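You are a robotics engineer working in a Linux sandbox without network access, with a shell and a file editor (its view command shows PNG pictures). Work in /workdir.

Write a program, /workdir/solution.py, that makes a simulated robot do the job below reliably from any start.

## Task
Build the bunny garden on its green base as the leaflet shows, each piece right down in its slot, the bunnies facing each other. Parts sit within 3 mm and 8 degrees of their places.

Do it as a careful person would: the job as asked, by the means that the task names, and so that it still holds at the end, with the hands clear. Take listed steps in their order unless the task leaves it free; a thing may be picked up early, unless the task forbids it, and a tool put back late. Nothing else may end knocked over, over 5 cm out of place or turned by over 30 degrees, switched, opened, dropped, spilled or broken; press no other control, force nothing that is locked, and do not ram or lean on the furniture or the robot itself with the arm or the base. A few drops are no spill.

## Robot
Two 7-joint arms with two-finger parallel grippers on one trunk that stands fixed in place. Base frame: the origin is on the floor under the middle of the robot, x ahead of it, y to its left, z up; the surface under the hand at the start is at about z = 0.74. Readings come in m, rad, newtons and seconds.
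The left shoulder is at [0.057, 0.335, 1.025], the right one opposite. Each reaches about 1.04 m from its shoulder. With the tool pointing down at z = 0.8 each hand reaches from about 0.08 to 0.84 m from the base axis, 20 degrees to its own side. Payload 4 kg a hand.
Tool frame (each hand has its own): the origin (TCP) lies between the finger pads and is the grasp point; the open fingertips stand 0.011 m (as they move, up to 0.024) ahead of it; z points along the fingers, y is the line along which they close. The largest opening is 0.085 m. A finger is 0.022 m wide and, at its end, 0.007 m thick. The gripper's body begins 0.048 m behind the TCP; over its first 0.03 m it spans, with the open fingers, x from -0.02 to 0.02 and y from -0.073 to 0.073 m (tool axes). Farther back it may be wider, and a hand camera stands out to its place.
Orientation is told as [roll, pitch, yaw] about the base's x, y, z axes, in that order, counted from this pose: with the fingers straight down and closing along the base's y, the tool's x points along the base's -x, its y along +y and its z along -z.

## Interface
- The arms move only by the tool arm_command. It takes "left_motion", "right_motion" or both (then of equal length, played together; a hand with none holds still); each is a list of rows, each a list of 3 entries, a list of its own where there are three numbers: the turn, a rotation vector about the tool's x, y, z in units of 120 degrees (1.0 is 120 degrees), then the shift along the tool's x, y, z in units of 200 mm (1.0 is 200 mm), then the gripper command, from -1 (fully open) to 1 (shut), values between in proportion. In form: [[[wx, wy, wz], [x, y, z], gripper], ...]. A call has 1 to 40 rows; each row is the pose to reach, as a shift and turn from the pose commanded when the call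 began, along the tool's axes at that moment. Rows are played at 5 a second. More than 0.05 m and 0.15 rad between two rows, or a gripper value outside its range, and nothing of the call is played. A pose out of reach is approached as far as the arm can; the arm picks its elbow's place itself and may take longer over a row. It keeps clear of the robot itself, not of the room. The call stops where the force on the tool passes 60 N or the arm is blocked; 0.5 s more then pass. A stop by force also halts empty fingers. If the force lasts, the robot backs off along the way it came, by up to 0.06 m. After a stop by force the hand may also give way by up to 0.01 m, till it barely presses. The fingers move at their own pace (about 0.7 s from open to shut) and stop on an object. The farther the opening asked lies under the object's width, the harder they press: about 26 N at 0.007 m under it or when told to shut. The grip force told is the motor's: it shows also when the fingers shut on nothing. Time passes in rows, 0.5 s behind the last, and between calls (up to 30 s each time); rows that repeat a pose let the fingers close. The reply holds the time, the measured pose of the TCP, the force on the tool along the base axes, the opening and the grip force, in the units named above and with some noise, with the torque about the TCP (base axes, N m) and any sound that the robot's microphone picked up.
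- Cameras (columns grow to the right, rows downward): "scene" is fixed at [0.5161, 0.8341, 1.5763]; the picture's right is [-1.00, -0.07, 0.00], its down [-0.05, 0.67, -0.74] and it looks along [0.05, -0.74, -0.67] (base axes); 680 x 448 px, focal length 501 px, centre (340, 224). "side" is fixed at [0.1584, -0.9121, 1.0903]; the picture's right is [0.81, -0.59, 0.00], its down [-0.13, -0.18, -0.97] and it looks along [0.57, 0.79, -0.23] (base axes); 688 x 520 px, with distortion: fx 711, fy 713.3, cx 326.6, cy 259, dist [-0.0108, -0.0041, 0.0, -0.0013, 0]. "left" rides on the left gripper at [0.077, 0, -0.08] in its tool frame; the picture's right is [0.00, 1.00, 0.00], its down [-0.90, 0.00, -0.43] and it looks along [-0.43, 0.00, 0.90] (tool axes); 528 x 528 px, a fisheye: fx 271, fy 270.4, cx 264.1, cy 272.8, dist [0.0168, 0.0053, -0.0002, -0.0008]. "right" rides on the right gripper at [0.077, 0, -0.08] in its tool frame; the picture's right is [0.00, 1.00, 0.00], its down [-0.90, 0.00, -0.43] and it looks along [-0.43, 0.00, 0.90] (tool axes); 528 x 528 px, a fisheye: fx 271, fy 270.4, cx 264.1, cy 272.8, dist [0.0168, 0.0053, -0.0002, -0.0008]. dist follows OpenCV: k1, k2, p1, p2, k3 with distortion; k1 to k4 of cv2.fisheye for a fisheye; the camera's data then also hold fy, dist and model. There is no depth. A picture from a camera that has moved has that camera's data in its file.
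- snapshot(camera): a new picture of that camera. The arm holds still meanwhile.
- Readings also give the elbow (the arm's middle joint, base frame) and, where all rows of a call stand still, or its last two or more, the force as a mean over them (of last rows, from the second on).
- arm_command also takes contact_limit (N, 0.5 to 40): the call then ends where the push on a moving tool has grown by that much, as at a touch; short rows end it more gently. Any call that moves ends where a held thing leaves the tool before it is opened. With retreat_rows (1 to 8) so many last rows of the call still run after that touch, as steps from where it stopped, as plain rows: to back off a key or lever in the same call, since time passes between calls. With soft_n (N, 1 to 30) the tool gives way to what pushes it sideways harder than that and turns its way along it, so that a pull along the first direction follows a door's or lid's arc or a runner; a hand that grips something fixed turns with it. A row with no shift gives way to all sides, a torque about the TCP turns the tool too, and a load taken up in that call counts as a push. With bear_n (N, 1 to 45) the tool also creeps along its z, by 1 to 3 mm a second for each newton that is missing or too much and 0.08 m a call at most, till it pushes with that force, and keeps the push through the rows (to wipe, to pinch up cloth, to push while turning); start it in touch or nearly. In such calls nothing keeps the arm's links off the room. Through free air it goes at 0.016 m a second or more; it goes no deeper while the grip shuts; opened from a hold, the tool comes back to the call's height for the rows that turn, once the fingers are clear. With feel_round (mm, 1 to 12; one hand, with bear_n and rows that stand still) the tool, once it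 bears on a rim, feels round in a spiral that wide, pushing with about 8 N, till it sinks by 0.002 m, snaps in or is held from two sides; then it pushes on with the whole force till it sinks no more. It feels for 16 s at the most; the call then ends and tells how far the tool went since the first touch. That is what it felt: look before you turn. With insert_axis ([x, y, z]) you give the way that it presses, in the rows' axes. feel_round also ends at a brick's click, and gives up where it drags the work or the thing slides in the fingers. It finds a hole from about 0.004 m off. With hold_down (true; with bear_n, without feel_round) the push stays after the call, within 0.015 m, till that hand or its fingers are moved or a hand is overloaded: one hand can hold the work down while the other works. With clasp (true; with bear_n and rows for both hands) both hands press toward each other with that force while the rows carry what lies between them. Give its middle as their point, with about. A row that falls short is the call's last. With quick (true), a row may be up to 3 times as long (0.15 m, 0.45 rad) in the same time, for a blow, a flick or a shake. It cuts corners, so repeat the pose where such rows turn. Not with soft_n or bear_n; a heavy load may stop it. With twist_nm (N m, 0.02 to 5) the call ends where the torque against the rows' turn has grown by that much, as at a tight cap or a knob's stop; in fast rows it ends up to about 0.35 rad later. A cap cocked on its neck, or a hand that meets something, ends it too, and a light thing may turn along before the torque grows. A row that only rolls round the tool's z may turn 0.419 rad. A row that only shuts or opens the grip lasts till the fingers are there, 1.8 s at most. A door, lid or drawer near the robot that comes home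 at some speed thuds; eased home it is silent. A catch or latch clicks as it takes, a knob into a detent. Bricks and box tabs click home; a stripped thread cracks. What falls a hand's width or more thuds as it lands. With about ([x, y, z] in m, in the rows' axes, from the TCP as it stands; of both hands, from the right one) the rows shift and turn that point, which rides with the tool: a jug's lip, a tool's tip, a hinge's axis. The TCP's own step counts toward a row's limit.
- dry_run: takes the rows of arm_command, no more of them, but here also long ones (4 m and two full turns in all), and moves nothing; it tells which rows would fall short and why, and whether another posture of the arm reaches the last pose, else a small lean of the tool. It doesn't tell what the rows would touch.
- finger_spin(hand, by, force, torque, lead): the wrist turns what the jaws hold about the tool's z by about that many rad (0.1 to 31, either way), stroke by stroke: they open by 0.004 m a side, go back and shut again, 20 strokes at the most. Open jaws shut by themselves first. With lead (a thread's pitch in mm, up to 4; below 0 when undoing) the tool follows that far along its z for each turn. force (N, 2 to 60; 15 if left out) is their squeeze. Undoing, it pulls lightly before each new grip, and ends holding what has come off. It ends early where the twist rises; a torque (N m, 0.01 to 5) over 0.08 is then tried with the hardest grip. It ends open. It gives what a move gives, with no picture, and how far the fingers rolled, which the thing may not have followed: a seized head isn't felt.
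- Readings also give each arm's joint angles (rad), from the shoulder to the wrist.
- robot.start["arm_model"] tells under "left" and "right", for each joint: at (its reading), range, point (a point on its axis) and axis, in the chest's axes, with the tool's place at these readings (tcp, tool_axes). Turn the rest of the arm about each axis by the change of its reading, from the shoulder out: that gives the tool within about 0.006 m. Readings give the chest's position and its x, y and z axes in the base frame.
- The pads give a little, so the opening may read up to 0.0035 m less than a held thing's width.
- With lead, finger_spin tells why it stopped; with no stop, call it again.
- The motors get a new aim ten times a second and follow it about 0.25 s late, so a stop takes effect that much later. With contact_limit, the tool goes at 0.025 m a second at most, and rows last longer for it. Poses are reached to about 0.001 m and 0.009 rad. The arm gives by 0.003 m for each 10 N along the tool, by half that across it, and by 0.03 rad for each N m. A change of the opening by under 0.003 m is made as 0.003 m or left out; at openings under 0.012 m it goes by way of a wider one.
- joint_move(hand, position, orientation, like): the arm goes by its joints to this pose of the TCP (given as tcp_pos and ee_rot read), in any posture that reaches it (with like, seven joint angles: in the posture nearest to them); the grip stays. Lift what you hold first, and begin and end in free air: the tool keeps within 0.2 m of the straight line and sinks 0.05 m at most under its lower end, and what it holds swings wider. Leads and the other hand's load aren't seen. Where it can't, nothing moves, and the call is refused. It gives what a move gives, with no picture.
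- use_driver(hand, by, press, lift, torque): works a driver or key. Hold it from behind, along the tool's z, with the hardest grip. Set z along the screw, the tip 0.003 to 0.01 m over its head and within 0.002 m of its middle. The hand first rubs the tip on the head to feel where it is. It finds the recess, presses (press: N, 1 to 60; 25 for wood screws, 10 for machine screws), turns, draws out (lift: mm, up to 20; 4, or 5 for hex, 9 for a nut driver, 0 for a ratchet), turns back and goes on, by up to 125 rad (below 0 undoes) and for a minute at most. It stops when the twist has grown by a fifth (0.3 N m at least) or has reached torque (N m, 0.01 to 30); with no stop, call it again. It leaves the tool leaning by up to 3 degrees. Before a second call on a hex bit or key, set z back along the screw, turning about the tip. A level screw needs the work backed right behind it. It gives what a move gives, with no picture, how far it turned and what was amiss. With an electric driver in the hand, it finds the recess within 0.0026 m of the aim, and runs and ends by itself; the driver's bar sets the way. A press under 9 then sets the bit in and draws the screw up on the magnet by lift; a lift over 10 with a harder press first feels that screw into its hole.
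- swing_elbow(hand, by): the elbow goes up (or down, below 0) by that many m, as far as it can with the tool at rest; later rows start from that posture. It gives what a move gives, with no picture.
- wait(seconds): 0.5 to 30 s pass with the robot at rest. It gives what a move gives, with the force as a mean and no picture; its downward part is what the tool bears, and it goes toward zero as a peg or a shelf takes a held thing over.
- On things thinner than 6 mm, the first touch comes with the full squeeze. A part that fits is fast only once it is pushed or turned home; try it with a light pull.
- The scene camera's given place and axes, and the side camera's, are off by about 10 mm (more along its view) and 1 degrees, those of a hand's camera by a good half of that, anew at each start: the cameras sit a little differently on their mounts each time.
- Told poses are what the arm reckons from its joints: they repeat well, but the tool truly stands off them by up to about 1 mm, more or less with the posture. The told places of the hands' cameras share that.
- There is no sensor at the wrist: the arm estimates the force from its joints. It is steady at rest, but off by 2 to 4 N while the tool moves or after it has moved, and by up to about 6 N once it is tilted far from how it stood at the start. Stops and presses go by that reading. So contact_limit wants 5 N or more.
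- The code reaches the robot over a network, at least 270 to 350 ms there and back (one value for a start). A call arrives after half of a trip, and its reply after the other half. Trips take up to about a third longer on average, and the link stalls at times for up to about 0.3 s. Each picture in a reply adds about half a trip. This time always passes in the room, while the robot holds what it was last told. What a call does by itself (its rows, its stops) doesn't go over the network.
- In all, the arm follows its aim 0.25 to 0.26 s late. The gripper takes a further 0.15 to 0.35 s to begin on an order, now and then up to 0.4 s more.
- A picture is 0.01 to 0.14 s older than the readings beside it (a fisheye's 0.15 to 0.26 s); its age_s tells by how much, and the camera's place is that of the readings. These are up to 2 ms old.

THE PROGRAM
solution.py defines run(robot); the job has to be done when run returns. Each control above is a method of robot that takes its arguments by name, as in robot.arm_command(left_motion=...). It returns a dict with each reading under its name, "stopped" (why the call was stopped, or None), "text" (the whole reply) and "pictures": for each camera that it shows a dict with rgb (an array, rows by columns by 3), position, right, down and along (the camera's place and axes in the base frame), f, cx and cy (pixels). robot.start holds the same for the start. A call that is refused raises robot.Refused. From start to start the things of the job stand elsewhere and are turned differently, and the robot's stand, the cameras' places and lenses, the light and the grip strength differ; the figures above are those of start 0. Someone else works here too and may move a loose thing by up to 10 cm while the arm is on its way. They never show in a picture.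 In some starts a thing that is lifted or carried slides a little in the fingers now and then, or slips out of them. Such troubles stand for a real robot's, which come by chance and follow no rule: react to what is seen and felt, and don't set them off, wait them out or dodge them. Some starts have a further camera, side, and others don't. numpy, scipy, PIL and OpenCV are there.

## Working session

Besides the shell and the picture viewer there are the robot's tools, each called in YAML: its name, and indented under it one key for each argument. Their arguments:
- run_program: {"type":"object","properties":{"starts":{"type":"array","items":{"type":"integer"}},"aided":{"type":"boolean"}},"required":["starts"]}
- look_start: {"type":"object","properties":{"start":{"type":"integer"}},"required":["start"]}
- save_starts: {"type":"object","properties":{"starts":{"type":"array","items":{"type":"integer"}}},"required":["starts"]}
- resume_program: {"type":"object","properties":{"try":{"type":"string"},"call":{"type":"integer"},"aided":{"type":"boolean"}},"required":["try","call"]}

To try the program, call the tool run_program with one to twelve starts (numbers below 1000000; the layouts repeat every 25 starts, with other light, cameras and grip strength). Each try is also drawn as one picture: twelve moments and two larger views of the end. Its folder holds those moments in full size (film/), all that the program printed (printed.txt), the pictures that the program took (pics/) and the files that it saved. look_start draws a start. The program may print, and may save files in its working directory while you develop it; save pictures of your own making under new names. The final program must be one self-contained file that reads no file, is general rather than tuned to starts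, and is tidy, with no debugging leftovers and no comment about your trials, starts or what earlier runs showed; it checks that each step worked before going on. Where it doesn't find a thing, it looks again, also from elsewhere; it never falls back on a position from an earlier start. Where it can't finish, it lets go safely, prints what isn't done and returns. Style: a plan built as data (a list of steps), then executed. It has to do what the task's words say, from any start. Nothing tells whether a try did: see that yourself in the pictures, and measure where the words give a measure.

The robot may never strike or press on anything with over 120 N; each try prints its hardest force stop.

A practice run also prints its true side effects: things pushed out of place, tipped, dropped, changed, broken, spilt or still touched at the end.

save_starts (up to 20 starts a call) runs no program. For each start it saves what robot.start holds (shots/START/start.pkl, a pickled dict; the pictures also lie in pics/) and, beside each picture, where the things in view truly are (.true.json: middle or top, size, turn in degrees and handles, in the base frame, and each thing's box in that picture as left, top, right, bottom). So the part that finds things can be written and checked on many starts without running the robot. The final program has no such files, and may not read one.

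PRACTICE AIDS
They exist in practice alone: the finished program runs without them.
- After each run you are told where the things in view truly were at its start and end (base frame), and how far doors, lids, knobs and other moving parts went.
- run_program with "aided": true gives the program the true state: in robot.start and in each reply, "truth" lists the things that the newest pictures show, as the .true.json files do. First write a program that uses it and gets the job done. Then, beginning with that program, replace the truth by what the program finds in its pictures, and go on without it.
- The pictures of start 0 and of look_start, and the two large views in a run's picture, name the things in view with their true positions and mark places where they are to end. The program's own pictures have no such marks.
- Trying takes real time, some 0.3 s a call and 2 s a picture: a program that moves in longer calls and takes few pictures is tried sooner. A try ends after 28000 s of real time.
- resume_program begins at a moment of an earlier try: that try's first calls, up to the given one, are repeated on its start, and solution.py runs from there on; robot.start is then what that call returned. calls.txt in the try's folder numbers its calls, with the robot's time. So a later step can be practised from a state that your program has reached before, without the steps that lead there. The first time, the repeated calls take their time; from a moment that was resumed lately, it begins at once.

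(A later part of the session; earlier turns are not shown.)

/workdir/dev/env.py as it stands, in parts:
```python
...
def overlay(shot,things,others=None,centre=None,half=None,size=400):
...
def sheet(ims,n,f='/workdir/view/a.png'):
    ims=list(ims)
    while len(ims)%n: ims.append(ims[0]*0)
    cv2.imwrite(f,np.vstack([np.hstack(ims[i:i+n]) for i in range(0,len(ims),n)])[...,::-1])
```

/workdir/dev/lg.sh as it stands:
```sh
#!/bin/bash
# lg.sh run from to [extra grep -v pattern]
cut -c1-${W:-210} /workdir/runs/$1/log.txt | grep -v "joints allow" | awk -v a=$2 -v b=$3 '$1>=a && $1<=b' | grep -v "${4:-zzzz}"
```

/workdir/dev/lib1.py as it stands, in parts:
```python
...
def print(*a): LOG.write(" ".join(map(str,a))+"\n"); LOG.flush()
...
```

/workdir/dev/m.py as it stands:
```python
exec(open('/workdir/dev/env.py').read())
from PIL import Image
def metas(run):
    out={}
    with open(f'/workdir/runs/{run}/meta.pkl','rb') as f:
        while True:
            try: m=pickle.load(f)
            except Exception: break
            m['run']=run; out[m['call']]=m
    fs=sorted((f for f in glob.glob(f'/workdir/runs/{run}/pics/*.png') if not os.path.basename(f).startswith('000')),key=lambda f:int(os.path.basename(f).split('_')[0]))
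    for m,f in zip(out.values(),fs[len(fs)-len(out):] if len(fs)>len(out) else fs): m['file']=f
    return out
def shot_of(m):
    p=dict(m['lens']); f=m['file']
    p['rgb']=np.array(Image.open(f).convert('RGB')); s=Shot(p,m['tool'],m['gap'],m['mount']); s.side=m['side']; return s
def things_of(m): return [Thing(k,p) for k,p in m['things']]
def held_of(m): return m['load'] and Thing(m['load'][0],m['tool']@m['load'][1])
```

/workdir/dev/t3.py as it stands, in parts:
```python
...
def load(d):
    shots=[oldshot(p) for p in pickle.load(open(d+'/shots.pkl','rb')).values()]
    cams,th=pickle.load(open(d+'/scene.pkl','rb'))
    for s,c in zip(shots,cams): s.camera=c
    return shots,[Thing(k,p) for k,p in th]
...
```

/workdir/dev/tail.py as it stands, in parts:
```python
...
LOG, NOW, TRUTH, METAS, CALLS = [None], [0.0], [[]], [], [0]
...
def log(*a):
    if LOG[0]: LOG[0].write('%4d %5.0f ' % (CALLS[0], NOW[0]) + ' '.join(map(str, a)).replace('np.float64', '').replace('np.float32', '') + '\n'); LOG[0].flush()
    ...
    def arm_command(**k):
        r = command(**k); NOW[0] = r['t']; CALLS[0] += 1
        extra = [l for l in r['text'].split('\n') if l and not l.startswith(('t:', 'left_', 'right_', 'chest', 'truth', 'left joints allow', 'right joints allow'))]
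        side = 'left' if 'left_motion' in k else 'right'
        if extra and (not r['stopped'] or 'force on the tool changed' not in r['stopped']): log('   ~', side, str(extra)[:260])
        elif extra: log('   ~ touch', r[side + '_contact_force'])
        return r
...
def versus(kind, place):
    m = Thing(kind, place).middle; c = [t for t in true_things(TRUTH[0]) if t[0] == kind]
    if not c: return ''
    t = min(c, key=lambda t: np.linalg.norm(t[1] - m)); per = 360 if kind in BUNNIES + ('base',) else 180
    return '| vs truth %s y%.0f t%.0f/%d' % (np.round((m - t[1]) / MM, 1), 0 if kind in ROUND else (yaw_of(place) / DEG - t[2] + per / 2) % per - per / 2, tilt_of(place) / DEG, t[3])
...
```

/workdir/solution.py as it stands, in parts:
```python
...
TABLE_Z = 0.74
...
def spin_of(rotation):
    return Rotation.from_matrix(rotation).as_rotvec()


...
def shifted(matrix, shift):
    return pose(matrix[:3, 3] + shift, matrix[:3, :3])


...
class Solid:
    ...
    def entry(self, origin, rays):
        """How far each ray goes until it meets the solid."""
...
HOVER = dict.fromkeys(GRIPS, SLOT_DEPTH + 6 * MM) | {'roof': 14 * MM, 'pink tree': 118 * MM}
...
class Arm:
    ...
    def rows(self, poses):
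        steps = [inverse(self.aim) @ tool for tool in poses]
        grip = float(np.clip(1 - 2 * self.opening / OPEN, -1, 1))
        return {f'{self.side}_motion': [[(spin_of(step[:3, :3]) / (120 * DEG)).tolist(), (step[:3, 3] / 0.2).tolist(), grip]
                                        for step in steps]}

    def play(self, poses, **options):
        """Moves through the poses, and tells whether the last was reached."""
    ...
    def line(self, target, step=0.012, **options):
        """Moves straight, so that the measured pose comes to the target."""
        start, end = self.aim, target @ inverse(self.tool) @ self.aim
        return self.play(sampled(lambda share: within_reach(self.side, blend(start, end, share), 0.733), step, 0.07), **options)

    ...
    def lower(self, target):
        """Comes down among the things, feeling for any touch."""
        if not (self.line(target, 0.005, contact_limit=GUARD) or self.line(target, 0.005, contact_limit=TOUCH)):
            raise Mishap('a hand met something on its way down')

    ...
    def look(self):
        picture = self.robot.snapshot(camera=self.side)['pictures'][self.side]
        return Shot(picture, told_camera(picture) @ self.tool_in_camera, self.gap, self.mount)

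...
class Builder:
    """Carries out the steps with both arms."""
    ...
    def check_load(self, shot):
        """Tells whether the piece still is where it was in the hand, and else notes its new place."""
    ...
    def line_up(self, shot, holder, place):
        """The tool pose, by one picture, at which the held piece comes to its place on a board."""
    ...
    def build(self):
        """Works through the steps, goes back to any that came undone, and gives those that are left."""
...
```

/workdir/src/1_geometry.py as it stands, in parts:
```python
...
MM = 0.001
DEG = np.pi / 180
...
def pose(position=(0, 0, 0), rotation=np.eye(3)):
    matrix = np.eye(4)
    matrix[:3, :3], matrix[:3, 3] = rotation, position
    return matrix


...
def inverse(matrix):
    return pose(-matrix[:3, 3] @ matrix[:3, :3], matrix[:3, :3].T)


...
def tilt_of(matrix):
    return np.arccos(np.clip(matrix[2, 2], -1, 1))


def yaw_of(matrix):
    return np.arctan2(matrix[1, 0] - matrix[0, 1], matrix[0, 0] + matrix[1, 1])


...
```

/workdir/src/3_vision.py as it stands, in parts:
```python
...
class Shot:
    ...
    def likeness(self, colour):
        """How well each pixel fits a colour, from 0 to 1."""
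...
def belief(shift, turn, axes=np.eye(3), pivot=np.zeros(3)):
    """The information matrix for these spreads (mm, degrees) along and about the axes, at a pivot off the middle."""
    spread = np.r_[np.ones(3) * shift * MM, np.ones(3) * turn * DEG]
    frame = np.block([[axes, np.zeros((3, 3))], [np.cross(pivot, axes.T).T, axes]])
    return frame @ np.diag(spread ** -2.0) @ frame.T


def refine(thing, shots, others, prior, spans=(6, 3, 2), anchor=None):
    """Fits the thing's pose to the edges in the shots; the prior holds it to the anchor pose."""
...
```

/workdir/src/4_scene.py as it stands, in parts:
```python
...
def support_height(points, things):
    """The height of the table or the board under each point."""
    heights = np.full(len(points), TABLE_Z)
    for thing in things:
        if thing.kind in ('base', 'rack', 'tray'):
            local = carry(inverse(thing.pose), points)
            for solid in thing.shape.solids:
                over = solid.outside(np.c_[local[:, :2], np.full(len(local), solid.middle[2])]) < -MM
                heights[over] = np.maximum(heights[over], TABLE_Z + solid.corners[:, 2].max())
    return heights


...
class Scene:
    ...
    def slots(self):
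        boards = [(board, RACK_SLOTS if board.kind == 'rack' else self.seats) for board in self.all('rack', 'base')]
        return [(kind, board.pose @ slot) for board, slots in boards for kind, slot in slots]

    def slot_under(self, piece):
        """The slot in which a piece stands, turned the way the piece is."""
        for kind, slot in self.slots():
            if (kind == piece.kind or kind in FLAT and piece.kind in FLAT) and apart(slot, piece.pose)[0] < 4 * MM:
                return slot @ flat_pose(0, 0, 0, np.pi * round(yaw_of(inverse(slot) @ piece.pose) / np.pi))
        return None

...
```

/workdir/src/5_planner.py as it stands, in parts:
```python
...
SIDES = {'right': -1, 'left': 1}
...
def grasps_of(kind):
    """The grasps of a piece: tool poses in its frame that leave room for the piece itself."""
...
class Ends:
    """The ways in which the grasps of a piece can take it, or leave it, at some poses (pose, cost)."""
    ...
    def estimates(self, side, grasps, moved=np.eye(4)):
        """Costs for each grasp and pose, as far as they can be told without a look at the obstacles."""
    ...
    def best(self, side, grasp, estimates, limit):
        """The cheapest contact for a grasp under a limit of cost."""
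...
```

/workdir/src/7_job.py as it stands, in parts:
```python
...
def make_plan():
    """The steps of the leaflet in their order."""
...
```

View /workdir/view/a.png

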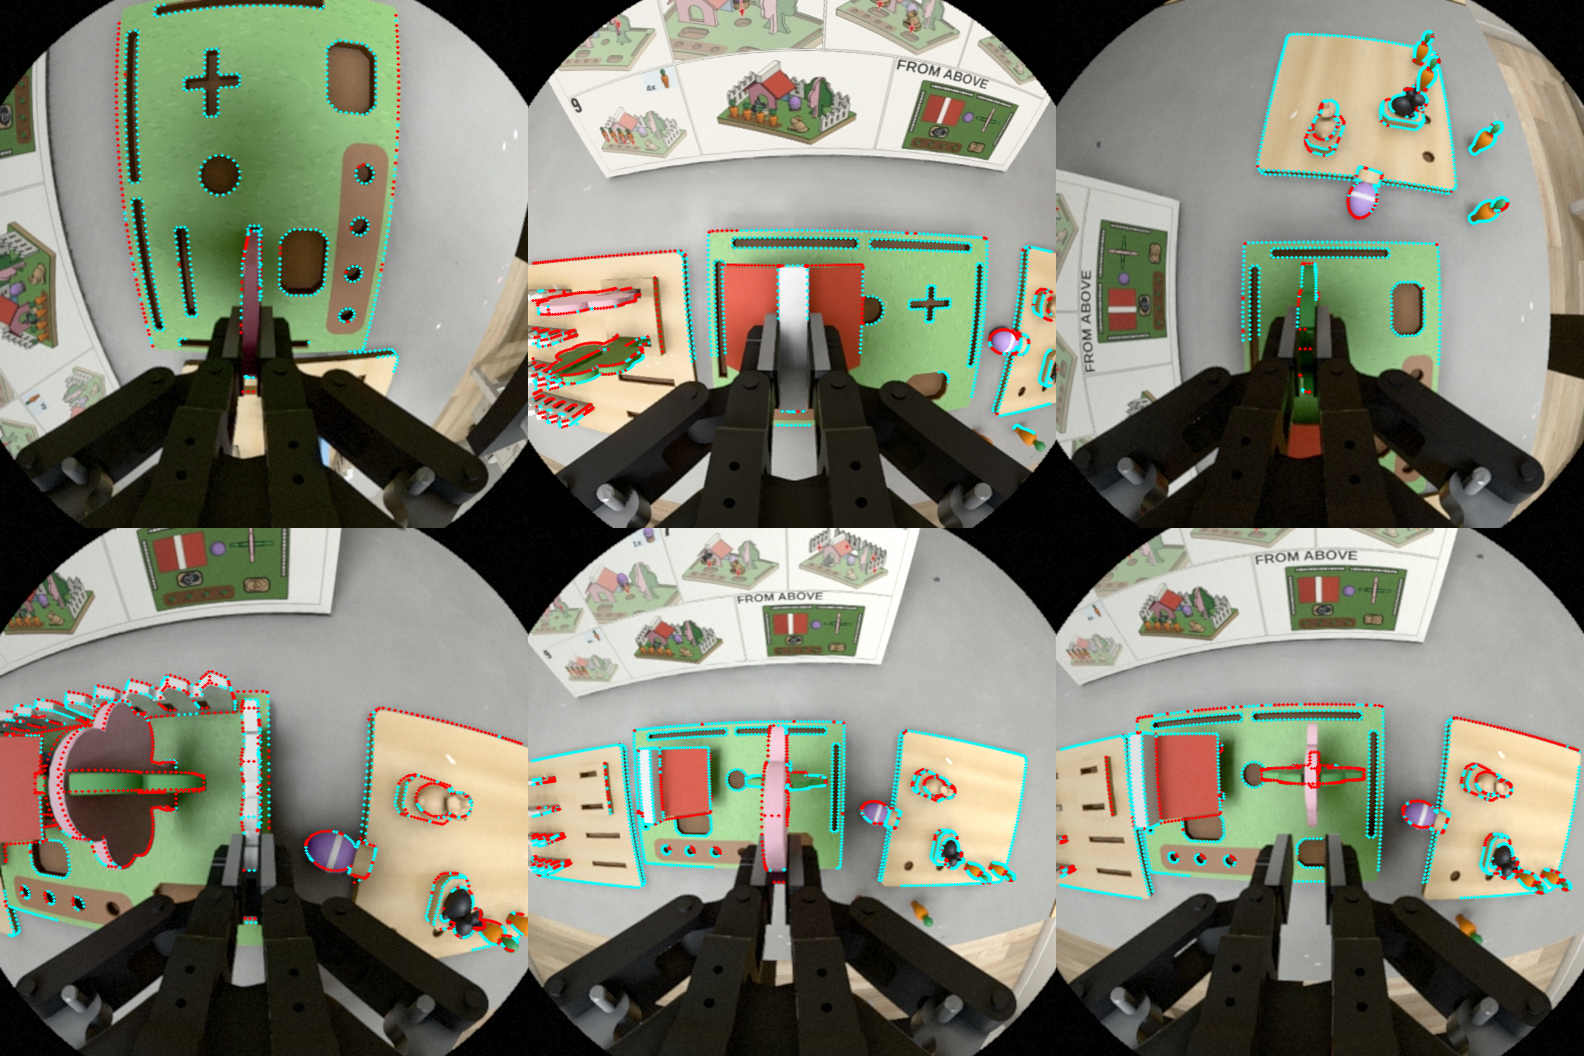

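```bash
cd /workdir && cat > /tmp/a.py <<'EOF'
exec(open('/workdir/dev/m.py').read())
LOG[0]=sys.stdout
M=metas('009_start4'); m=M[425]; th=things_of(m)
base=[t for t in th if t.kind=='base'][0]
for t in th:
    p=inverse(base.pose)@t.pose; print(t.kind, np.round(t.pose[:3,3],3), 'local',np.round(p[:3,3]/MM,1), round(yaw_of(p)/DEG), round(tilt_of(t.pose)/DEG))
for st in make_plan()[5:8]:
    piece=[t for t in th if t.kind==st.kind][0]; others=[t for t in th if t is not piece]
    G=grasps_of(st.kind)
    for name,E in (('pick',Ends(st.kind,[(piece.pose,0)],others,False)),('drop',Ends(st.kind,[(base.pose@st.seat,0)],others,True))):
        for side in SIDES:
            est=E.estimates(side,G); r=[(E.best(side,g,e,30),g) for g,e in zip(G,est)]; r=[(c.cost+g.cost,g) for c,g in r if c]
            print(st.kind,name,side,len(G),np.isfinite(est.min(1)).sum(),len(r),min([c for c,_ in r],default=None))
EOF
python3 /tmp/a.py
```

```text
Traceback (most recent call last):
  File "/tmp/a.py", line 3, in <module>
    M=metas('009_start4'); m=M[425]; th=things_of(m)
                             ~^^^^^
KeyError: 425
```

```bash
cd /workdir && sed -i 's/M\[425\]/M[426]/' /tmp/a.py && python3 /tmp/a.py
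```

```text
base [ 0.679 -0.024  0.74 ] local [0. 0. 0.] 0 0
leaflet [0.83  0.022 0.747] local [-35.7 154.1   6.6] 92 0
rack [0.625 0.246 0.74 ] local [-272.9  -35.    -0.8] 2 0
tray [ 0.672 -0.326  0.74 ] local [301.  -27.8  -0.4] 175 0
fence [0.552 0.302 0.742] local [-334.  -103.9    0.9] 2 0
fence [0.595 0.307 0.742] local [-335.9  -59.9    1.2] 2 0
fence [0.64  0.312 0.742] local [-337.7  -15.6    1.7] 2 0
fence [0.683 0.317 0.742] local [-339.5   28.     1.9] 2 0
black bunny [ 0.631 -0.296  0.749] local [268.4 -66.6   8.5] 84 0
beige bunny [ 0.71  -0.26   0.749] local [237.7  14.8   8.8] 167 0
carrot [ 0.55  -0.191  0.74 ] local [ 157.5 -139.3   -0.9] 80 0
carrot [ 0.54  -0.276  0.74 ] local [ 241.8 -156.    -0.8] 86 0
carrot [ 0.6   -0.4    0.742] local [ 369.6 -104.3    1.4] 85 0
carrot [ 0.601 -0.35   0.742] local [ 319.7 -100.1    1.4] 87 0
egg [ 0.666 -0.217  0.763] local [191.7 -25.9  22.4] 169 111
door [0.676 0.035 0.749] local [-58.5   1.5   8.9] -179 1
window [0.722 0.037 0.75 ] local [-58.1  47.3   9.6] -180 0
roof [0.699 0.036 0.832] local [-58.1  24.5  91.4] -180 1
green tree [ 0.708 -0.084  0.752] local [61.8 25.5 11.3] 0 0
pink tree [ 0.708 -0.084  0.752] local [61.6 24.7 11.5] 90 0
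egg pick right 300 134 0 None
egg pick left 300 192 2 4.327128626330492
egg drop right 300 252 20 1.894823457009291
egg drop left 300 240 46 1.619677114459079
black bunny pick right 350 222 136 0.03427717202056471
black bunny pick left 350 84 30 1.9238631234619712
black bunny drop right 350 146 0 None
black bunny drop left 350 157 0 None
beige bunny pick right 350 148 118 1.3540210468920487e-06
beige bunny pick left 350 60 22 1.7570294291043462
beige bunny drop right 350 164 0 None
beige bunny drop left 350 142 0 None
```

```bash
cd /workdir && python3 - <<'EOF'
import re
s=open('src/4_scene.py').read()
s=s.replace("""                heights[over] = np.maximum(heights[over], TABLE_Z + solid.corners[:, 2].max())""",
"""                top = points[:, 2] - local[:, 2] + solid.corners[:, 2].max()
                heights[over] = np.maximum(heights, top)[over]""")
s=s.replace("""        for kind, slot in self.slots():
            if (kind""","""        for kind, slot in sorted(self.slots(), key=lambda entry: entry[0] != piece.kind):
            if (kind""")
open('src/4_scene.py','w').write(s)
EOF
cat > build.sh <<'EOF'
#!/bin/bash
# build.sh [final | experiment file]
cd /workdir
if [ "$1" = final ]; then cat src/[0-9]*.py | grep -v '# DEV$' > solution.py; else cat src/[0-9]*.py dev/tail.py $1 > solution.py; fi
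python3 -c "import ast;ast.parse(open('solution.py').read())" && wc -l solution.py
EOF
cat > dev/exp1.py <<'EOF'

def exp_insert(self, drop, holder):
    arm, kind = self.arm, self.arm.load.kind
    up = Z; tool = drop.place @ arm.grasp.tool; rise = drop.tool[2, 3] - tool[2, 3]
    hover = max(HOVER[kind], rise + 8 * MM) * up
    arm.lower(shifted(tool, hover))
    def err(): return '%s %s' % (np.round((arm.tool - arm.aim)[:3, 3] / MM, 2), np.round(spin_of(arm.tool[:3, :3] @ arm.aim[:3, :3].T) / DEG, 2))
    if kind in ('door', 'fence'):
        for d in [(0,0,0),(0,0,0),(1,0,0),(.5,0,0),(.5,0,0),(-.5,0,0),(-.5,0,0),(-1,0,0),(0,1,0),(0,.5,0),(0,-.5,0),(0,-1,0),(0,0,10),(0,0,-3),(0,0,-3),(0,0,-3),(0,0,-1),(3,0,0),(-3,0,0)]:
            before = arm.tool; arm.play([shifted(arm.aim, np.array(d) * MM)]); log('   step', d, np.round((arm.tool - before)[:3, 3] / MM, 2), 'err', err(), arm.reading[arm.side + '_contact_force'], arm.reading[arm.side + '_moment'])
    for nudge in [(0, 2.5), (3, 0), (-2.5, -2), (0, 0)]:
        shot = arm.look(); self.check_load(shot)
        tool = self.line_up(shot, holder, drop.place)
        start = shifted(tool, drop.place[:3, :2] @ nudge * MM)
        arm.line(shifted(start, hover)); arm.line(shifted(start, 11 * MM * Z))
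        t0 = arm.reading['t']
        arm.reading = arm.robot.arm_command(**arm.rows([arm.aim] * 3), bear_n=9, feel_round=4, insert_axis=(-arm.aim[2, :3]).tolist())
        arm.aim = arm.tool
        log('   FEEL', kind, nudge, np.round((inverse(drop.place) @ arm.tool @ arm.load.pose)[:3, 3] / MM, 1), 'rise %.1f' % (rise / MM), round(arm.reading['t'] - t0, 1), arm.reading[arm.side + '_contact_force'])
        arm.look(); log('      ', versus(kind, drop.place), versus('base', holder.pose))
        if nudge != (0, 0): arm.line(shifted(arm.tool, (tool[2, 3] - arm.tool[2, 3]) * Z + hover), 0.005)
    return True
Builder.insert = exp_insert
MOST_MOVES = 1
full_plan = make_plan
make_plan = lambda: [full_plan()[k] for k in (0, 3, 7, 6, 10, 11, 12)]
EOF
./build.sh dev/exp1.py; dev/lg.sh 009_start3 330 900 "refit\|   load\|doubt \[\]\|holder\|held\|off\|touch\|short [0-9]\|no way" | head -70
```

```text
1814 solution.py
 333   554 MISHAP roof the roof does not go into its slot
 340   566 scene lacks {} seated XX..............
 340   566 DROP roof 0.1 at [0.697 0.061 0.83 ] tilt 0 open 21 back
 342   571    doubt [('door', (0.0), 37), ('window', (0.0), 95)]
 383   622 MISHAP roof the roof does not go into its slot
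 390   635 scene lacks {} seated XX..............
 390   635 DROP egg 3.8 at [0.504 0.088 0.74 ] tilt 0 open 21 back
 394   649 MISHAP egg a hand met something on its way down
 401   661 scene lacks {} seated XX..............
 401   661 DROP egg 3.8 at [0.504 0.088 0.74 ] tilt 0 open 21 back
 405   678 MISHAP egg a hand met something on its way down
 412   690 scene lacks {} seated XX..............
 412   690 DROP egg 3.8 at [0.504 0.088 0.74 ] tilt 0 open 21 back
 416   708 MISHAP egg a hand met something on its way down
 423   719 scene lacks {} seated XX..............
 423   719 DROP egg 3.8 at [0.504 0.088 0.74 ] tilt 0 open 21 back
 427   737 MISHAP egg a hand met something on its way down
 434   748 scene lacks {} seated XX..............
 434   748 DROP egg 3.8 at [0.504 0.088 0.74 ] tilt 0 open 21 back
 438   766 MISHAP egg a hand met something on its way down
 445   778 scene lacks {} seated XX..............
 445   778 DROP egg 3.8 at [0.504 0.088 0.74 ] tilt 0 open 21 back
 449   796 MISHAP egg a hand met something on its way down
 456   807 scene lacks {} seated XX..............
 456   807 DROP egg 3.8 at [0.504 0.088 0.74 ] tilt 0 open 21 back
 460   825 MISHAP egg a hand met something on its way down
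 467   837 scene lacks {} seated XX..............
 467   837 DROP carrot 1 4.0 at [ 0.656 -0.324  0.749] tilt 0 open 21 back
 469   855    doubt [('beige bunny', (0.21), 161), ('egg', (0.01), 57)]
 471   864 MISHAP carrot 1 a hand met something on its way down
 478   875 scene lacks {'beige bunny': 1, 'carrot': 1} seated XX..............
 507   931 scene lacks {} seated XX..............
 507   931 PICK carrot left cost 0.0 w18 tip [ 1.  0. 18.] lean 8 | pick 0.0 at [ 0.562 -0.166  0.74 ] tilt 0 open 30 back q [ 1.1 -0.7] r 0.671 | drop 0.0 q [ 0.9 -1.2] r 0.575
 509   944    doubt [('beige bunny', (0.24), 198)]
 511   949    seen 0.56 278 [-0.3 -0.2  0.1] [-0.  -0.   0.5] | vs truth [-0.4 -0.6  0.4] y0 t2/0
 516   959 DROP carrot 1 0.0 at [0.605 0.085 0.751] tilt 0 open 27 back
 518   962    slid? False 0.48 [  7.    0.6 -14.3] [  0.3 -12.    1. ]
 520   968    slid? False 0.41 [-0.7  0.2 -8. ] [  0.7 -10.    0.5]
 526   979    doubt [('pink tree', (0.32), 281)]
 526   979    placed 0.48 95 [-0.2 -0.2  0.2] 1.2 | vs truth [ 0.8 -0.4 -0.1] y0 t0/0
 527   985 PICK carrot right cost 0.2 w18 tip [ 0.  0. 18.] lean 0 | pick 0.0 at [ 0.682 -0.151  0.74 ] tilt 0 open 30 back q [ 1.1 -0.7] r 0.651 | drop 0.2 q [ 1.2 -1.4] r 0.674
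 529   989    doubt [('beige bunny', (0.1), 110)]
 531   996    seen 0.66 267 [-0.3 -0.3  0.2] [ 0.  -0.   0.5] | vs truth [-0.2 -0.3  0.5] y0 t1/0
 536  1006 DROP carrot 2 0.2 at [0.608 0.052 0.751] tilt 0 open 27 back
 540  1015    slid? False 0.5 [  5.1  -0.3 -12.7] [  0.4 -10.6  -0.1]
 542  1019    short -0.6 rise 0.0
 546  1024    doubt [('fence', (0.15), 9), ('carrot', (0.33), 82)]
 546  1024    placed 0.28 87 [ 0.  -0.1  0.1] 0.9 | vs truth [ 0.8 -0.3 -0.1] y0 t0/0
 546  1024 MISHAP carrot 2 the carrot may not stand as it should
 552  1034 scene lacks {'roof': 1} seated XX..........XX..
 581  1090 scene lacks {'roof': 1} seated XX..........XX..
 611  1151 scene lacks {'roof': 1} seated XX..........XX..
 641  1213 scene lacks {'roof': 1} seated XX..........XX..
 642  1222 PICK carrot right cost 0.1 w18 tip [ 1.  0. 18.] lean 8 | pick 0.0 at [ 0.569 -0.254  0.74 ] tilt 0 open 30 back q [1.  0.2] r 0.558 | drop 0.1 q [ 1.3 -1.1] r 0.668
 646  1229    seen 0.65 283 [-0.7  0.4  0. ] [-0.  -0.  -0.2] | vs truth [-0.1  0.5  0.6] y0 t1/0
 651  1239 DROP carrot 3 0.1 at [0.611 0.019 0.751] tilt 0 open 27 back
 653  1243    slid? False 0.34 [ 1.  -0.  -9.5] [ -0.3 -15.3   0.3]
 655  1250    slid? False 0.36 [-3.9 -0.1  6.6] [ 0.2  4.4 -0.1]
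 657  1254    short -0.2 rise 0.0
 661  1259    doubt [('carrot', (0.33), 83)]
 661  1259    placed 0.34 83 [-0.1 -0.1  0.1] 0.4 | vs truth [-0.1 -0.1 -0.2] y0 t0/0
 661  1259 PICK carrot right cost 3.8 w18 tip [-1.  0. 28.] lean 68 | pick 0.5 at [ 0.557 -0.444  0.749] tilt 90 open 30 back q [ 0.7 -1.2] r 0.413 | drop 0.6 q [ 1.4 -2.2] r 0.672
 665  1270    seen 0.32 343 [ 0.4  0.4 -0. ] [-0.4 -0.6 -0.2] | vs truth [-18.4  58.5   0.2] y0 t90/90
 670  1280 MISHAP carrot 4 the fingers did not get hold of the carrot
 677  1293 scene lacks {'roof': 1} seated XX..........XXX.
 706  1344 scene lacks {'roof': 1} seated XX..........XXX.
 736  1403 scene lacks {'roof': 1} seated XX..........XXX.
 766  1466 scene lacks {'roof': 1} seated XX..........XXX.
 767  1472 PICK carrot right cost 2.6 w18 tip [ 0.  0. 26.] lean 45 | pick 0.3 at [ 0.559 -0.511  0.75 ] tilt 89 open 30 back q [ 1.2 -0.4] r 0.464 | drop 0.3 q [ 0.8 -2. ] r 0.583
 771  1483    seen 0.61 306 [ 0.1  0.6 -0.2] [-1.2 -0.2  0.8] | vs truth [-0.2  0.3  1. ] y0 t91/90
```

run_program:
  starts: [5]
  aided: true

```text
start 5: the program ran to its end; ended at 2204 s after 937 calls; force stops 0; side effects: gd tree low is still touched; gd black is still touched; picture: runs/010_start5/film.png
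truly, at the start (base frame, m): garden base middle [0.649, -0.024, 0.75], turned -175.0 degrees; picket fence middle [0.637, 0.347, 0.771], turned -92.0 degrees; picket fence middle [0.681, 0.346, 0.771], turned -92.0 degrees; picket fence middle [0.725, 0.344, 0.771], turned -92.0 degrees; picket fence middle [0.769, 0.343, 0.771], turned -92.0 degrees; hutch door wall middle [0.632, 0.213, 0.782], turned -92.0 degrees; hutch window wall middle [0.676, 0.212, 0.782], turned -92.0 degrees; hutch roof middle [0.739, -0.332, 0.776], turned -91.0 degrees; green tree half middle [0.72, 0.21, 0.799], turned -92.0 degrees; pink tree half middle [0.764, 0.209, 0.799], turned -92.0 degrees; wooden carrot middle [0.726, -0.157, 0.769], turned -164.0 degrees; wooden carrot middle [0.572, -0.274, 0.769], turned 15.0 degrees; wooden carrot middle [0.795, -0.211, 0.769], turned 81.0 degrees; wooden carrot middle [0.574, -0.187, 0.769], turned -168.0 degrees; black garden bunny middle [0.664, -0.188, 0.775], turned -62.0 degrees; beige garden bunny middle [0.721, -0.253, 0.775], turned 25.0 degrees
truly, at the end (base frame, m): garden base middle [0.643, -0.017, 0.75], turned -178.0 degrees; picket fence middle [0.759, -0.025, 0.779], turned 92.0 degrees; picket fence middle [0.527, -0.032, 0.779], turned -88.0 degrees; picket fence middle [0.724, 0.345, 0.771], turned -92.0 degrees; picket fence middle [0.768, 0.343, 0.771], turned -92.0 degrees; hutch door wall middle [0.701, -0.018, 0.79], turned 2.0 degrees; hutch window wall middle [0.676, 0.212, 0.782], turned -92.0 degrees; hutch roof middle [0.739, -0.332, 0.776], turned -91.0 degrees; green tree half middle [0.165, -0.002, 0.077], turned 163.0 degrees; pink tree half middle [0.764, 0.209, 0.799], turned -92.0 degrees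; wooden carrot middle [0.726, -0.157, 0.769], turned -164.0 degrees; wooden carrot middle [0.572, -0.274, 0.769], turned 15.0 degrees; wooden carrot middle [0.795, -0.211, 0.77], turned 81.0 degrees; wooden carrot middle [0.574, -0.187, 0.769], turned -168.0 degrees; black garden bunny middle [0.42, -0.468, 1.031], turned -90.0 degrees; beige garden bunny middle [0.721, -0.253, 0.775], turned 25.0 degrees
green tree: the green tree may not stand as it should
beige bunny: the beige bunny is not where it was
black bunny: the door is not where it was
left fence: the fence is not where it was
right fence: the fence is not where it was
carrot 1: a hand met something on its way down
Not done: green tree, beige bunny, black bunny, carrot 1
```

```bash
cd /workdir && W=250 dev/lg.sh 010_start5 30 260 "refit\|   load\|doubt \[\]\|holder" | head -130
```

```text
  30    59 mount left [-5.2  3.6 10.3] [ 2.6 -5.8 13.6]
  30    59 scene lacks {} seated .......
  30    59 PICK door left cost 0.2 w6 tip [ 3.  0. 44.] lean 15 | pick 0.1 at [0.632 0.214 0.742] tilt 0 open 18 back q [0.9 1.4] r 0.580 | drop 0.0 q [ 1.1 -0.9] r 0.674
  32    87    doubt [('fence', (0.23), 16)]
  34    91    seen 0.69 283 [ 0.3  0.4 -0. ] [ 0.  -0.   0.2] | vs truth [ 0.1  2.  -0.2] y1 t0/0
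  39   100 DROP door wall 0.0 at [ 0.706 -0.019  0.75 ] tilt 0 open 15 back
  43   111    step (0, 0, 0) [0.  0.  0.3] err [0.48 0.8  0.57] [-0.32 -0.19 -0.13] [1.8, 0.2, 0.1] [0.04, 0.24, 0.06]
  44   112    step (0, 0, 0) [ 0.   0.  -0.2] err [0.48 0.8  0.37] [-0.32 -0.19 -0.13] [1.8, 0.2, 0.1] [0.03, 0.25, 0.05]
  45   113    step (1, 0, 0) [ 0.7 -0.6 -0.4] err [ 0.18  0.2  -0.03] [-0.32 -0.19 -0.13] [1.5, 0.0, 0.5] [0.14, 0.25, 0.01]
  46   114    step (0.5, 0, 0) [0.1 0.  0.5] err [-0.22  0.2   0.47] [-0.32 -0.19 -0.13] [1.5, 0.1, 0.5] [0.12, 0.26, 0.01]
  47   115    step (0.5, 0, 0) [ 1.5  0.3 -0.4] err [0.78 0.5  0.07] [-0.32 -0.19 -0.13] [1.8, -0.2, 0.4] [0.07, 0.19, -0.02]
  48   116    step (-0.5, 0, 0) [ 0.  -0.1  0.4] err [1.28 0.4  0.47] [-0.32 -0.19 -0.13] [1.7, -0.2, 0.4] [0.08, 0.19, -0.02]
  49   117    step (-0.5, 0, 0) [-1.6 -0.4  0.3] err [ 0.18 -0.    0.77] [-0.32 -0.19 -0.13] [1.1, 0.3, -0.3] [0.1, 0.16, -0.02]
  50   118    step (-1, 0, 0) [-0.9  0.8 -0.2] err [0.28 0.8  0.57] [-0.32 -0.19 -0.13] [0.6, 0.4, 0.1] [-0.03, 0.11, -0.01]
  51   119    step (0, 1, 0) [ 0.   0.  -0.3] err [ 0.28 -0.2   0.27] [-0.32 -0.19 -0.13] [0.7, 0.3, -0.1] [-0.03, 0.1, -0.01]
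  52   120    step (0, 0.5, 0) [-0.1  1.4  0.3] err [0.18 0.7  0.57] [-0.32 -0.19 -0.13] [0.4, 0.4, -0.1] [0.09, 0.06, 0.0]
  53   121    step (0, -0.5, 0) [ 0.  -1.  -0.4] err [0.18 0.2  0.17] [-0.32 -0.19 -0.13] [-0.4, 0.5, 0.2] [0.0, -0.01, 0.0]
  54   122    step (0, -1, 0) [-0.3 -0.2  0.5] err [-0.12  1.    0.67] [-0.32 -0.19 -0.13] [-0.2, 1.1, 0.9] [-0.11, 0.0, -0.01]
  55   123    step (0, 0, 10) [ 1.  -0.6 10.2] err [0.88 0.4  0.87] [-0.12  0.12 -0.13] [-0.6, 1.6, 0.1] [-0.25, -0.09, -0.03]
  56   124    step (0, 0, -3) [-0.5  0.3 -3.9] err [ 0.38  0.7  -0.03] [-0.12  0.12 -0.13] [-0.4, 1.9, 0.2] [-0.25, -0.06, -0.01]
  57   125    step (0, 0, -3) [ 0.2 -0.3 -2.9] err [0.58 0.4  0.07] [-0.12  0.12 -0.13] [0.0, 2.2, 0.3] [-0.22, -0.03, -0.11]
  58   126    step (0, 0, -3) [ 0.   0.1 -3. ] err [0.58 0.5  0.07] [-0.12  0.12 -0.13] [0.3, 2.6, -0.1] [-0.23, 0.1, 0.0]
  59   127    step (0, 0, -1) [-0.2  0.  -0.6] err [0.38 0.5  0.47] [-0.12  0.12 -0.13] [0.3, 2.9, 0.2] [-0.35, 0.1, 0.0]
  60   128    step (3, 0, 0) [ 2.5  0.  -0.5] err [-0.12  0.5  -0.03] [-0.12  0.12 -0.13] [-0.1, 3.5, -0.1] [-0.36, -0.02, -0.04]
  61   129    step (-3, 0, 0) [-2.5  0.1  0.6] err [0.38 0.6  0.57] [-0.11  0.   -0.13] [-0.1, 3.0, 0.0] [-0.34, -0.07, -0.07]
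  62   129    held 0.7 183 [-0.6  0.2  0. ] [ 0.1 -0.1 -0.1] | vs truth [-0.3  0.2 -0.5] y0 t0/0
  65   139    ~ left ['the left tool went since the first touch: [-0.0017, -0.0043, -0.0105]', 'stopped in row 3 (left hand): it sank and bears again, or is held from two sides; the commanded pose is now the measured one']
  65   139    FEEL door (0, 2.5) [-0.3 -0.1 -0.1] rise 0.0 6.9 [-1.5, 1.7, 1.1]
  66   139        | vs truth [ 0.3  1.6 -0.3] y0 t0/1 | vs truth [ 0.5  0.2 -0.3] y0 t0/0
  68   141    held 0.69 184 [-0.7 -0.2 -0.4] [ 0.3 -0.6  0.2] | vs truth [-0.7  0.2 -0.5] y0 t1/1
  71   148    ~ left ['the left tool went since the first touch: [-0.0021, 0.0006, -0.0088]', 'stopped in row 3 (left hand): it sank and bears again, or is held from two sides; the commanded pose is now the measured one']
  71   148    FEEL door (3, 0) [-0.6  0.5 -0.5] rise 0.0 4.2 [-0.4, 0.9, 0.3]
  72   148        | vs truth [ 0.3  0.6 -0.3] y-1 t0/0 | vs truth [ 0.5  0.2 -0.3] y0 t0/0
  74   150    held 0.69 183 [-0.6  0.3 -0.5] [ 0.  -0.5 -0. ] | vs truth [-0.8  0.2 -0.9] y-0 t0/0
  77   158    ~ left ['the left tool went since the first touch: [0.0009, 0.0043, -0.0102]', 'stopped in row 3 (left hand): it sank and bears again, or is held from two sides; the commanded pose is now the measured one']
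  77   158    FEEL door (-2.5, -2) [ 0.5  0.9 -0.6] rise 0.0 6.1 [-0.4, 0.3, -0.6]
  78   158        | vs truth [ 0.3 -0.4 -0.3] y-1 t0/1 | vs truth [ 0.5 -0.8 -0.3] y0 t0/0
  80   160    held 0.74 184 [-1.  -0.  -0.7] [ 0.2 -1.   0.2] | vs truth [-1.3  0.9 -0.9] y-0 t1/1
  83   175    ~ left ['the left tool went since the first touch: [-0.008, -0.0035, -0.0001]']
  83   175    FEEL door (0, 0) [-7.5 -2.2 -0.8] rise 0.0 12.1 [0.8, 4.1, 9.3]
  84   175        | vs truth [ 7.3  3.6 -0.3] y0 t0/0 | vs truth [ 7.5  2.2 -0.3] y0 t0/0
  86   180    ~ short left [-3.9 -3.7 -6.5] 0.9 [0.627, 0.997, 0.087, 0.937, 0.112, 0.991, -0.71] [ 1.07 -0.96] 0.658
  88   181    doubt [('base', (0.32), 1889), ('pink tree', (0.26), 129)]
  88   181    placed 0.65 127 [ 0.1 -0.6 -0. ] 1.4 | vs truth [ 7.3  3.6 -0.3] y0 t0/0
  88   181 PICK green tree left cost 0.0 w6 tip [ 0.  0. 85.] lean 0 | pick 0.0 at [0.72  0.212 0.742] tilt 0 open 19 back q [1.4 1.3] r 0.686 | drop 0.0 q [ 1.3 -0.9] r 0.670
  90   186    doubt [('fence', (0.33), 55)]
  92   188    seen 0.55 604 [-0.6 -0.2  0.3] [-0.  0. -0.] | vs truth [-1.   1.2 -0.6] y1 t2/0
  97   197 DROP green tree 0.0 at [ 0.589 -0.055  0.75 ] tilt 0 open 15 back
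  99   201    slid? False 0.52 [-6.  -0.5  1.1] [ 0.4 -3.2  0.1]
 101   207    slid? False 0.54 [-18.6  -0.6  -0.9] [  0.1 -13.6  -0.4]
 101   207    held 0.46 172 [-0.8 -0.5 -0.1] [ 0.3 -0.4  0. ] | vs truth [ 0.4  1.3 -0.5] y0 t0/1
 104   227    ~ left ['the left tool went since the first touch: [-0.0002, -0.0013, -0.0019]']
 104   227    FEEL green tree (0, 2.5) [ 0.8 -0.8  8.2] rise 0.0 17.5 [0.2, 2.6, 6.7]
 105   227        | vs truth [  1.2   1.3 -10. ] y0 t0/2 | vs truth [ 7.5  2.2 -0.3] y0 t0/0
 106   229    ~ short left [-2.4 -0.  -6.8] 0.9 [0.616, 0.974, -0.042, 0.867, 0.038, 1.297, -0.747] [ 1.33 -0.91] 0.668
 107   229    slid? False 0.5 [-16.   -0.4  -1.2] [  0.1 -10.2  -0.5]
 107   229    held 0.39 178 [-1.  -0.2 -0.2] [ 0.2 -0.4  0.1] | vs truth [ 0.1  0.  -1.6] y0 t0/1
 110   249    ~ left ['the left tool went since the first touch: [-0.0005, -0.0005, -0.0014]']
 110   249    FEEL green tree (3, 0) [ 2.3 -1.5  7. ] rise 0.0 17.6 [-1.1, 1.2, 6.5]
 111   249        | vs truth [ -1.8   2.3 -10. ] y2 t0/2 | vs truth [ 7.5  2.2 -0.3] y0 t0/0
 112   251    ~ short left [ 0.   0.2 -5.9] 0.8 [0.621, 0.984, -0.037, 0.843, 0.045, 1.309, -0.719] [ 1.35 -0.85] 0.673
 113   251    slid? False 0.49 [14.  -0.5  0.9] [ 0.2 10.4 -0.4]
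 113   251    held 0.43 178 [-0.2 -0.4 -0.2] [ 0.3 -0.1  0.2] | vs truth [-0.4  0.5 -3.1] y-0 t1/2
 116   262    ~ left ['the left tool went since the first touch: [0.0013, 0.0058, -0.0101]', 'stopped in row 3 (left hand): it sank and bears again, or is held from two sides; the commanded pose is now the measured one']
 116   262    FEEL green tree (-2.5, -2) [-3.4 -0.  -2.7] rise 0.0 8.7 [-2.4, 1.1, -0.5]
 117   262        | vs truth [ 5.2 -0.7 -1. ] y0 t0/3 | vs truth [ 7.5  1.2 -0.3] y0 t0/0
 119   264    slid? True 0.53 [-15.    0.   -0.8] [ -0.2 -10.2  -0.2]
 119   264    held 0.52 184 [-0.  0. -0.] [-0. -0.  0.] | vs truth [1.6 0.7 4. ] y-0 t6/3
 122   284    ~ left ['the left tool went since the first touch: [0.001, -0.0014, -0.0021]']
 122   284    FEEL green tree (0, 0) [ 0.3 -1.3 12.4] rise 0.0 17.2 [-1.2, 4.5, 7.3]
 123   284        | vs truth [  0.2   2.3 -10. ] y0 t0/5 | vs truth [ 7.5  1.2 -0.3] y0 t0/0
 125   289    ~ left ['heard: thud, thud']
 125   289    ~ short left [-1.4 -1.5 -5.2] 0.4 [0.674, 0.901, 0.007, 0.944, 0.072, 1.232, -0.784] [ 1.29 -0.97] 0.658
 127   290    doubt [('green tree', (0.01), 125)]
 127   290    placed 0.04 129 [ 0.3  0.  -0.5] 1.9 | vs truth [424.2 -52.7 729. ] y22 t0/79
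 127   290 MISHAP green tree the green tree may not stand as it should
 133   300 scene lacks {'green tree': 1} seated X......
 163   367 scene lacks {'green tree': 1} seated X......
 193   434 scene lacks {'green tree': 1} seated X......
 223   503 scene lacks {'green tree': 1} seated X......
 224   524 PICK beige bunny right cost 2.5 w44 tip [0. 0. 4.] lean 0 | pick 0.0 at [ 0.721 -0.253  0.749] tilt 0 open 56 back q [1.2 1.4] r 0.669 | drop 2.1 q [ 1.1 -0.8] r 0.623
 228   533    seen 0.14 553 [-0.6  0.1  0.2] [-0.   0.   0.2] | vs truth [-0.3 -0.1 -0.9] y0 t1/0
 228   533 MISHAP beige bunny the beige bunny is not where it was
 235   544 scene lacks {'green tree': 1} seated X......
```

```bash
cd /workdir && cat > /tmp/a.py <<'EOF'
exec(open('/workdir/dev/m.py').read())
ims=[]
def show(run,c,kind,near=None,half=.05):
    m=metas(run)[c]; s=shot_of(m); th=things_of(m); h=held_of(m); th+= [h] if h else []
    ts=[t for t in th if t.kind==kind]; t=min(ts,key=lambda t:np.linalg.norm(t.middle-m['tool'][:3,3]))
    f=refine(t,[s],th,belief(1.2,3),spans=(4,2)); t.pose=f.pose
    ims.append(overlay(s,[t],th,t.middle,half,330)); print(run,c,kind,round(f.support,2),int(f.length))
    if kind=='beige bunny':
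        s.lens=dict(s.lens); s.lens['rgb']=np.dstack([s.likeness('beige')*255]*3).astype(np.uint8); ims.append(overlay(s,[],th,t.middle,half,330))
show('010_start5',226,'beige bunny'); show('010_start5',228,'beige bunny'); show('009_start3',529,'beige bunny')
show('009_start3',665,'carrot',half=.08); show('009_start3',663,'carrot',half=.08); show('009_start3',546,'carrot'); show('009_start3',655,'carrot')
sheet(ims,5)
EOF
python3 /tmp/a.py; W=200 dev/lg.sh 010_start5 235 940 "refit\|   load\|doubt \[\]\|holder\|step\|scene lacks\|since the first\|slid" | head -50
```

```text
010_start5 226 beige bunny 0.41 210
010_start5 228 beige bunny 0.03 347
009_start3 529 beige bunny 0.0 0
009_start3 665 carrot 0.0 194
009_start3 663 carrot 0.73 147
009_start3 546 carrot 0.33 82
009_start3 655 carrot 0.34 145
 325   755 PICK black bunny right cost 3.1 w44 tip [0. 0. 4.] lean 0 | pick 0.0 at [ 0.665 -0.187  0.749] tilt 0 open 56 back q [ 1.1 -0. ] r 0.625 | drop 2.7 q [ 1.4 -1.1] r 0.717
 327   758    doubt [('beige bunny', (0.34), 198)]
 329   763    seen 0.48 592 [-0.7 -0.4  0.4] [-0.  -0.  -0.8] | vs truth [ 0.4  0.5 -0.6] y1 t1/0
 334   773 DROP black bunny 2.7 at [0.688 0.009 0.75 ] tilt 0 open 53 back
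 336   776    doubt [('door', (0.14), 195)]
 336   776 MISHAP black bunny the door is not where it was
 431   982 PICK fence left cost 1.1 w6 tip [-16.   0.  33.] lean 38 | pick 0.2 at [0.636 0.349 0.742] tilt 0 open 18 back q [1.4 0.7] r 0.603 | drop 0.3 q [ 1.1 -1.7] r 0.694
 435  1011    seen 0.64 327 [-0.4 -0.8  0.1] [0.  0.  0.4] | vs truth [-1.1  1.  -0.1] y1 t1/0
 440  1022 DROP left fence 0.3 at [ 0.758 -0.026  0.75 ] tilt 0 open 15 back
 463  1054    held 0.66 273 [ 0.7  0.2 -0.5] [0.2 0.4 0.1] | vs truth [ 0.7  2.2 -1.1] y0 t0/0
 466  1061    FEEL fence (0, 2.5) [-0.8  0.6 -0.9] rise 0.0 5.1 [0.8, 1.4, -0.1]
 467  1061        | vs truth [-0.3 -0.5 -0.2] y-0 t0/0 | vs truth [ 0.2 -0.2 -0. ] y-0 t0/0
 469  1063    held 0.59 279 [ 0.5  0.  -0.4] [0.3 0.2 0.3] | vs truth [ 0.7  2.  -0.8] y-0 t1/0
 472  1069    FEEL fence (3, 0) [-1.   0.5  1.2] rise 0.0 3.2 [0.6, 1.9, -1.6]
 473  1069        | vs truth [ 0.7 -1.5 -3.2] y1 t0/4 | vs truth [ 0.2 -0.2 -0. ] y-0 t0/0
 475  1071    held 0.69 265 [ 0.1  0.2 -0.7] [ 0.3 -0.  -0.1] | vs truth [ 1.4  1.3 -1.7] y1 t2/4
 478  1092    FEEL fence (-2.5, -2) [-9.1  5.   4.3] rise 0.0 17.6 [-7.4, 5.3, 9.6]
 479  1092        | vs truth [-3.3 -9.5 -5.2] y-0 t0/6 | vs truth [-2.8 -4.2 -0. ] y-0 t0/0
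 480  1093    ~ short left [ 0.1 -2.3 -8.9] 0.7 [0.307, 1.258, 0.412, 0.66, -1.077, 1.255, -1.506] [ 1.09 -1.72] 0.697
 481  1093    held 0.51 144 [ 0.6  0.8 -0.1] [-0.4  0.5  0.5] | vs truth [ 1.   1.  -1.6] y0 t2/7
 484  1105    FEEL fence (0, 0) [-0.7  4.5 -1.4] rise 0.0 8.8 [-0.1, 2.0, -1.3]
 485  1105        | vs truth [-4.3 -3.5 -0.2] y-0 t0/0 | vs truth [-3.8 -4.2 -0. ] y-0 t0/0
 489  1111    doubt [('fence', (0.05), 258)]
 489  1111 MISHAP left fence the fence is not where it was
 585  1331 PICK fence left cost 0.0 w6 tip [ 0.  0. 31.] lean 0 | pick 0.0 at [0.68  0.348 0.742] tilt 1 open 20 back q [1.1 1.4] r 0.619 | drop 0.0 q [1.1 0.6] r 0.608
 589  1362    seen 0.7 344 [-0.5  0.2  0.1] [-0.   0.  -0.1] | vs truth [-0.6  1.8 -0.3] y0 t1/0
 594  1373 DROP right fence 0.0 at [ 0.531 -0.042  0.75 ] tilt 0 open 15 back
 617  1401    held 0.75 293 [ 0.6  0.1 -0.2] [0.3 0.4 0.1] | vs truth [-0.6  1.5  0.7] y-0 t0/0
 620  1410    FEEL fence (0, 2.5) [ 2.5 -0.5 -0. ] rise 0.0 6.7 [-0.5, 0.3, -2.1]
 621  1410        | vs truth [-0.3 -1.1  0.3] y0 t0/1 | vs truth [ 0.3 -0.8  0.4] y0 t0/0
 623  1413    held 0.72 301 [ 0.5  0.2 -0.2] [0.2 0.2 0.1] | vs truth [0.4 1.5 0. ] y-0 t1/1
 626  1431    FEEL fence (3, 0) [12.4  3.7  3.3] rise 0.0 15.5 [-3.6, -5.7, 8.1]
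 627  1431        | vs truth [  4.7 -10.1  -4.7] y1 t0/7 | vs truth [ 4.3 -1.8  0.4] y1 t0/0
 628  1432    ~ short left [ 1.4  6.5 -7.4] 0.8 [0.81, 0.908, 0.316, 1.23, -0.264, 1.077, 1.025] [1.11 0.59] 0.607
 629  1432    held 0.63 258 [ 0.   0.1 -0. ] [-0.2  0.  -0. ] | vs truth [-0.5 -0.1  1.2] y-0 t7/7
 632  1440    FEEL fence (-2.5, -2) [2.4 2.9 1.4] rise 0.0 4.5 [-1.8, 0.7, -0.5]
 633  1440        | vs truth [ 2.7 -1.1  0.3] y1 t0/1 | vs truth [ 2.3 -0.8  0.4] y1 t0/0
 635  1442    held 0.78 273 [-1.  -1.3  0.6] [ 1.4 -0.4 -0. ] | vs truth [0.6 1.8 0.5] y0 t1/1
 638  1457    FEEL fence (0, 0) [10.5  2.7  0.5] rise 0.0 13.0 [-9.2, -0.8, 8.7]
 639  1457        | vs truth [  2.7 -10.1   0.3] y3 t0/2 | vs truth [ 2.3 -3.8  0.4] y3 t0/0
 641  1462    ~ short left [ 4.8  4.  -5.3] 1.1 [0.712, 0.833, 0.208, 1.311, -0.274, 0.979, 1.086] [0.99 0.69] 0.587
 643  1463    doubt [('fence', (0.2), 231)]
 643  1463 MISHAP right fence the fence is not where it was
 740  1701 PICK carrot right cost 0.1 w18 tip [ 4.  0. 19.] lean 23 | pick 0.0 at [ 0.795 -0.211  0.74 ] tilt 0 open 30 back q [ 0.9 -1. ] r 0.673 | drop 0.0 q [1.1 1.2] r 0.687
 742  1704    doubt [('roof', (0.29), 312), ('beige bunny', (0.0), 96)]
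 744  1711 MISHAP carrot 1 a hand met something on its way down
 745  1713    ~ short right [ -2.1  -0.  -12.2] 1.2 [0.147, 1.03, 0.438, 0.764, -0.745, 1.274, 1.258] [ 1.17 -0.97] 0.685
```

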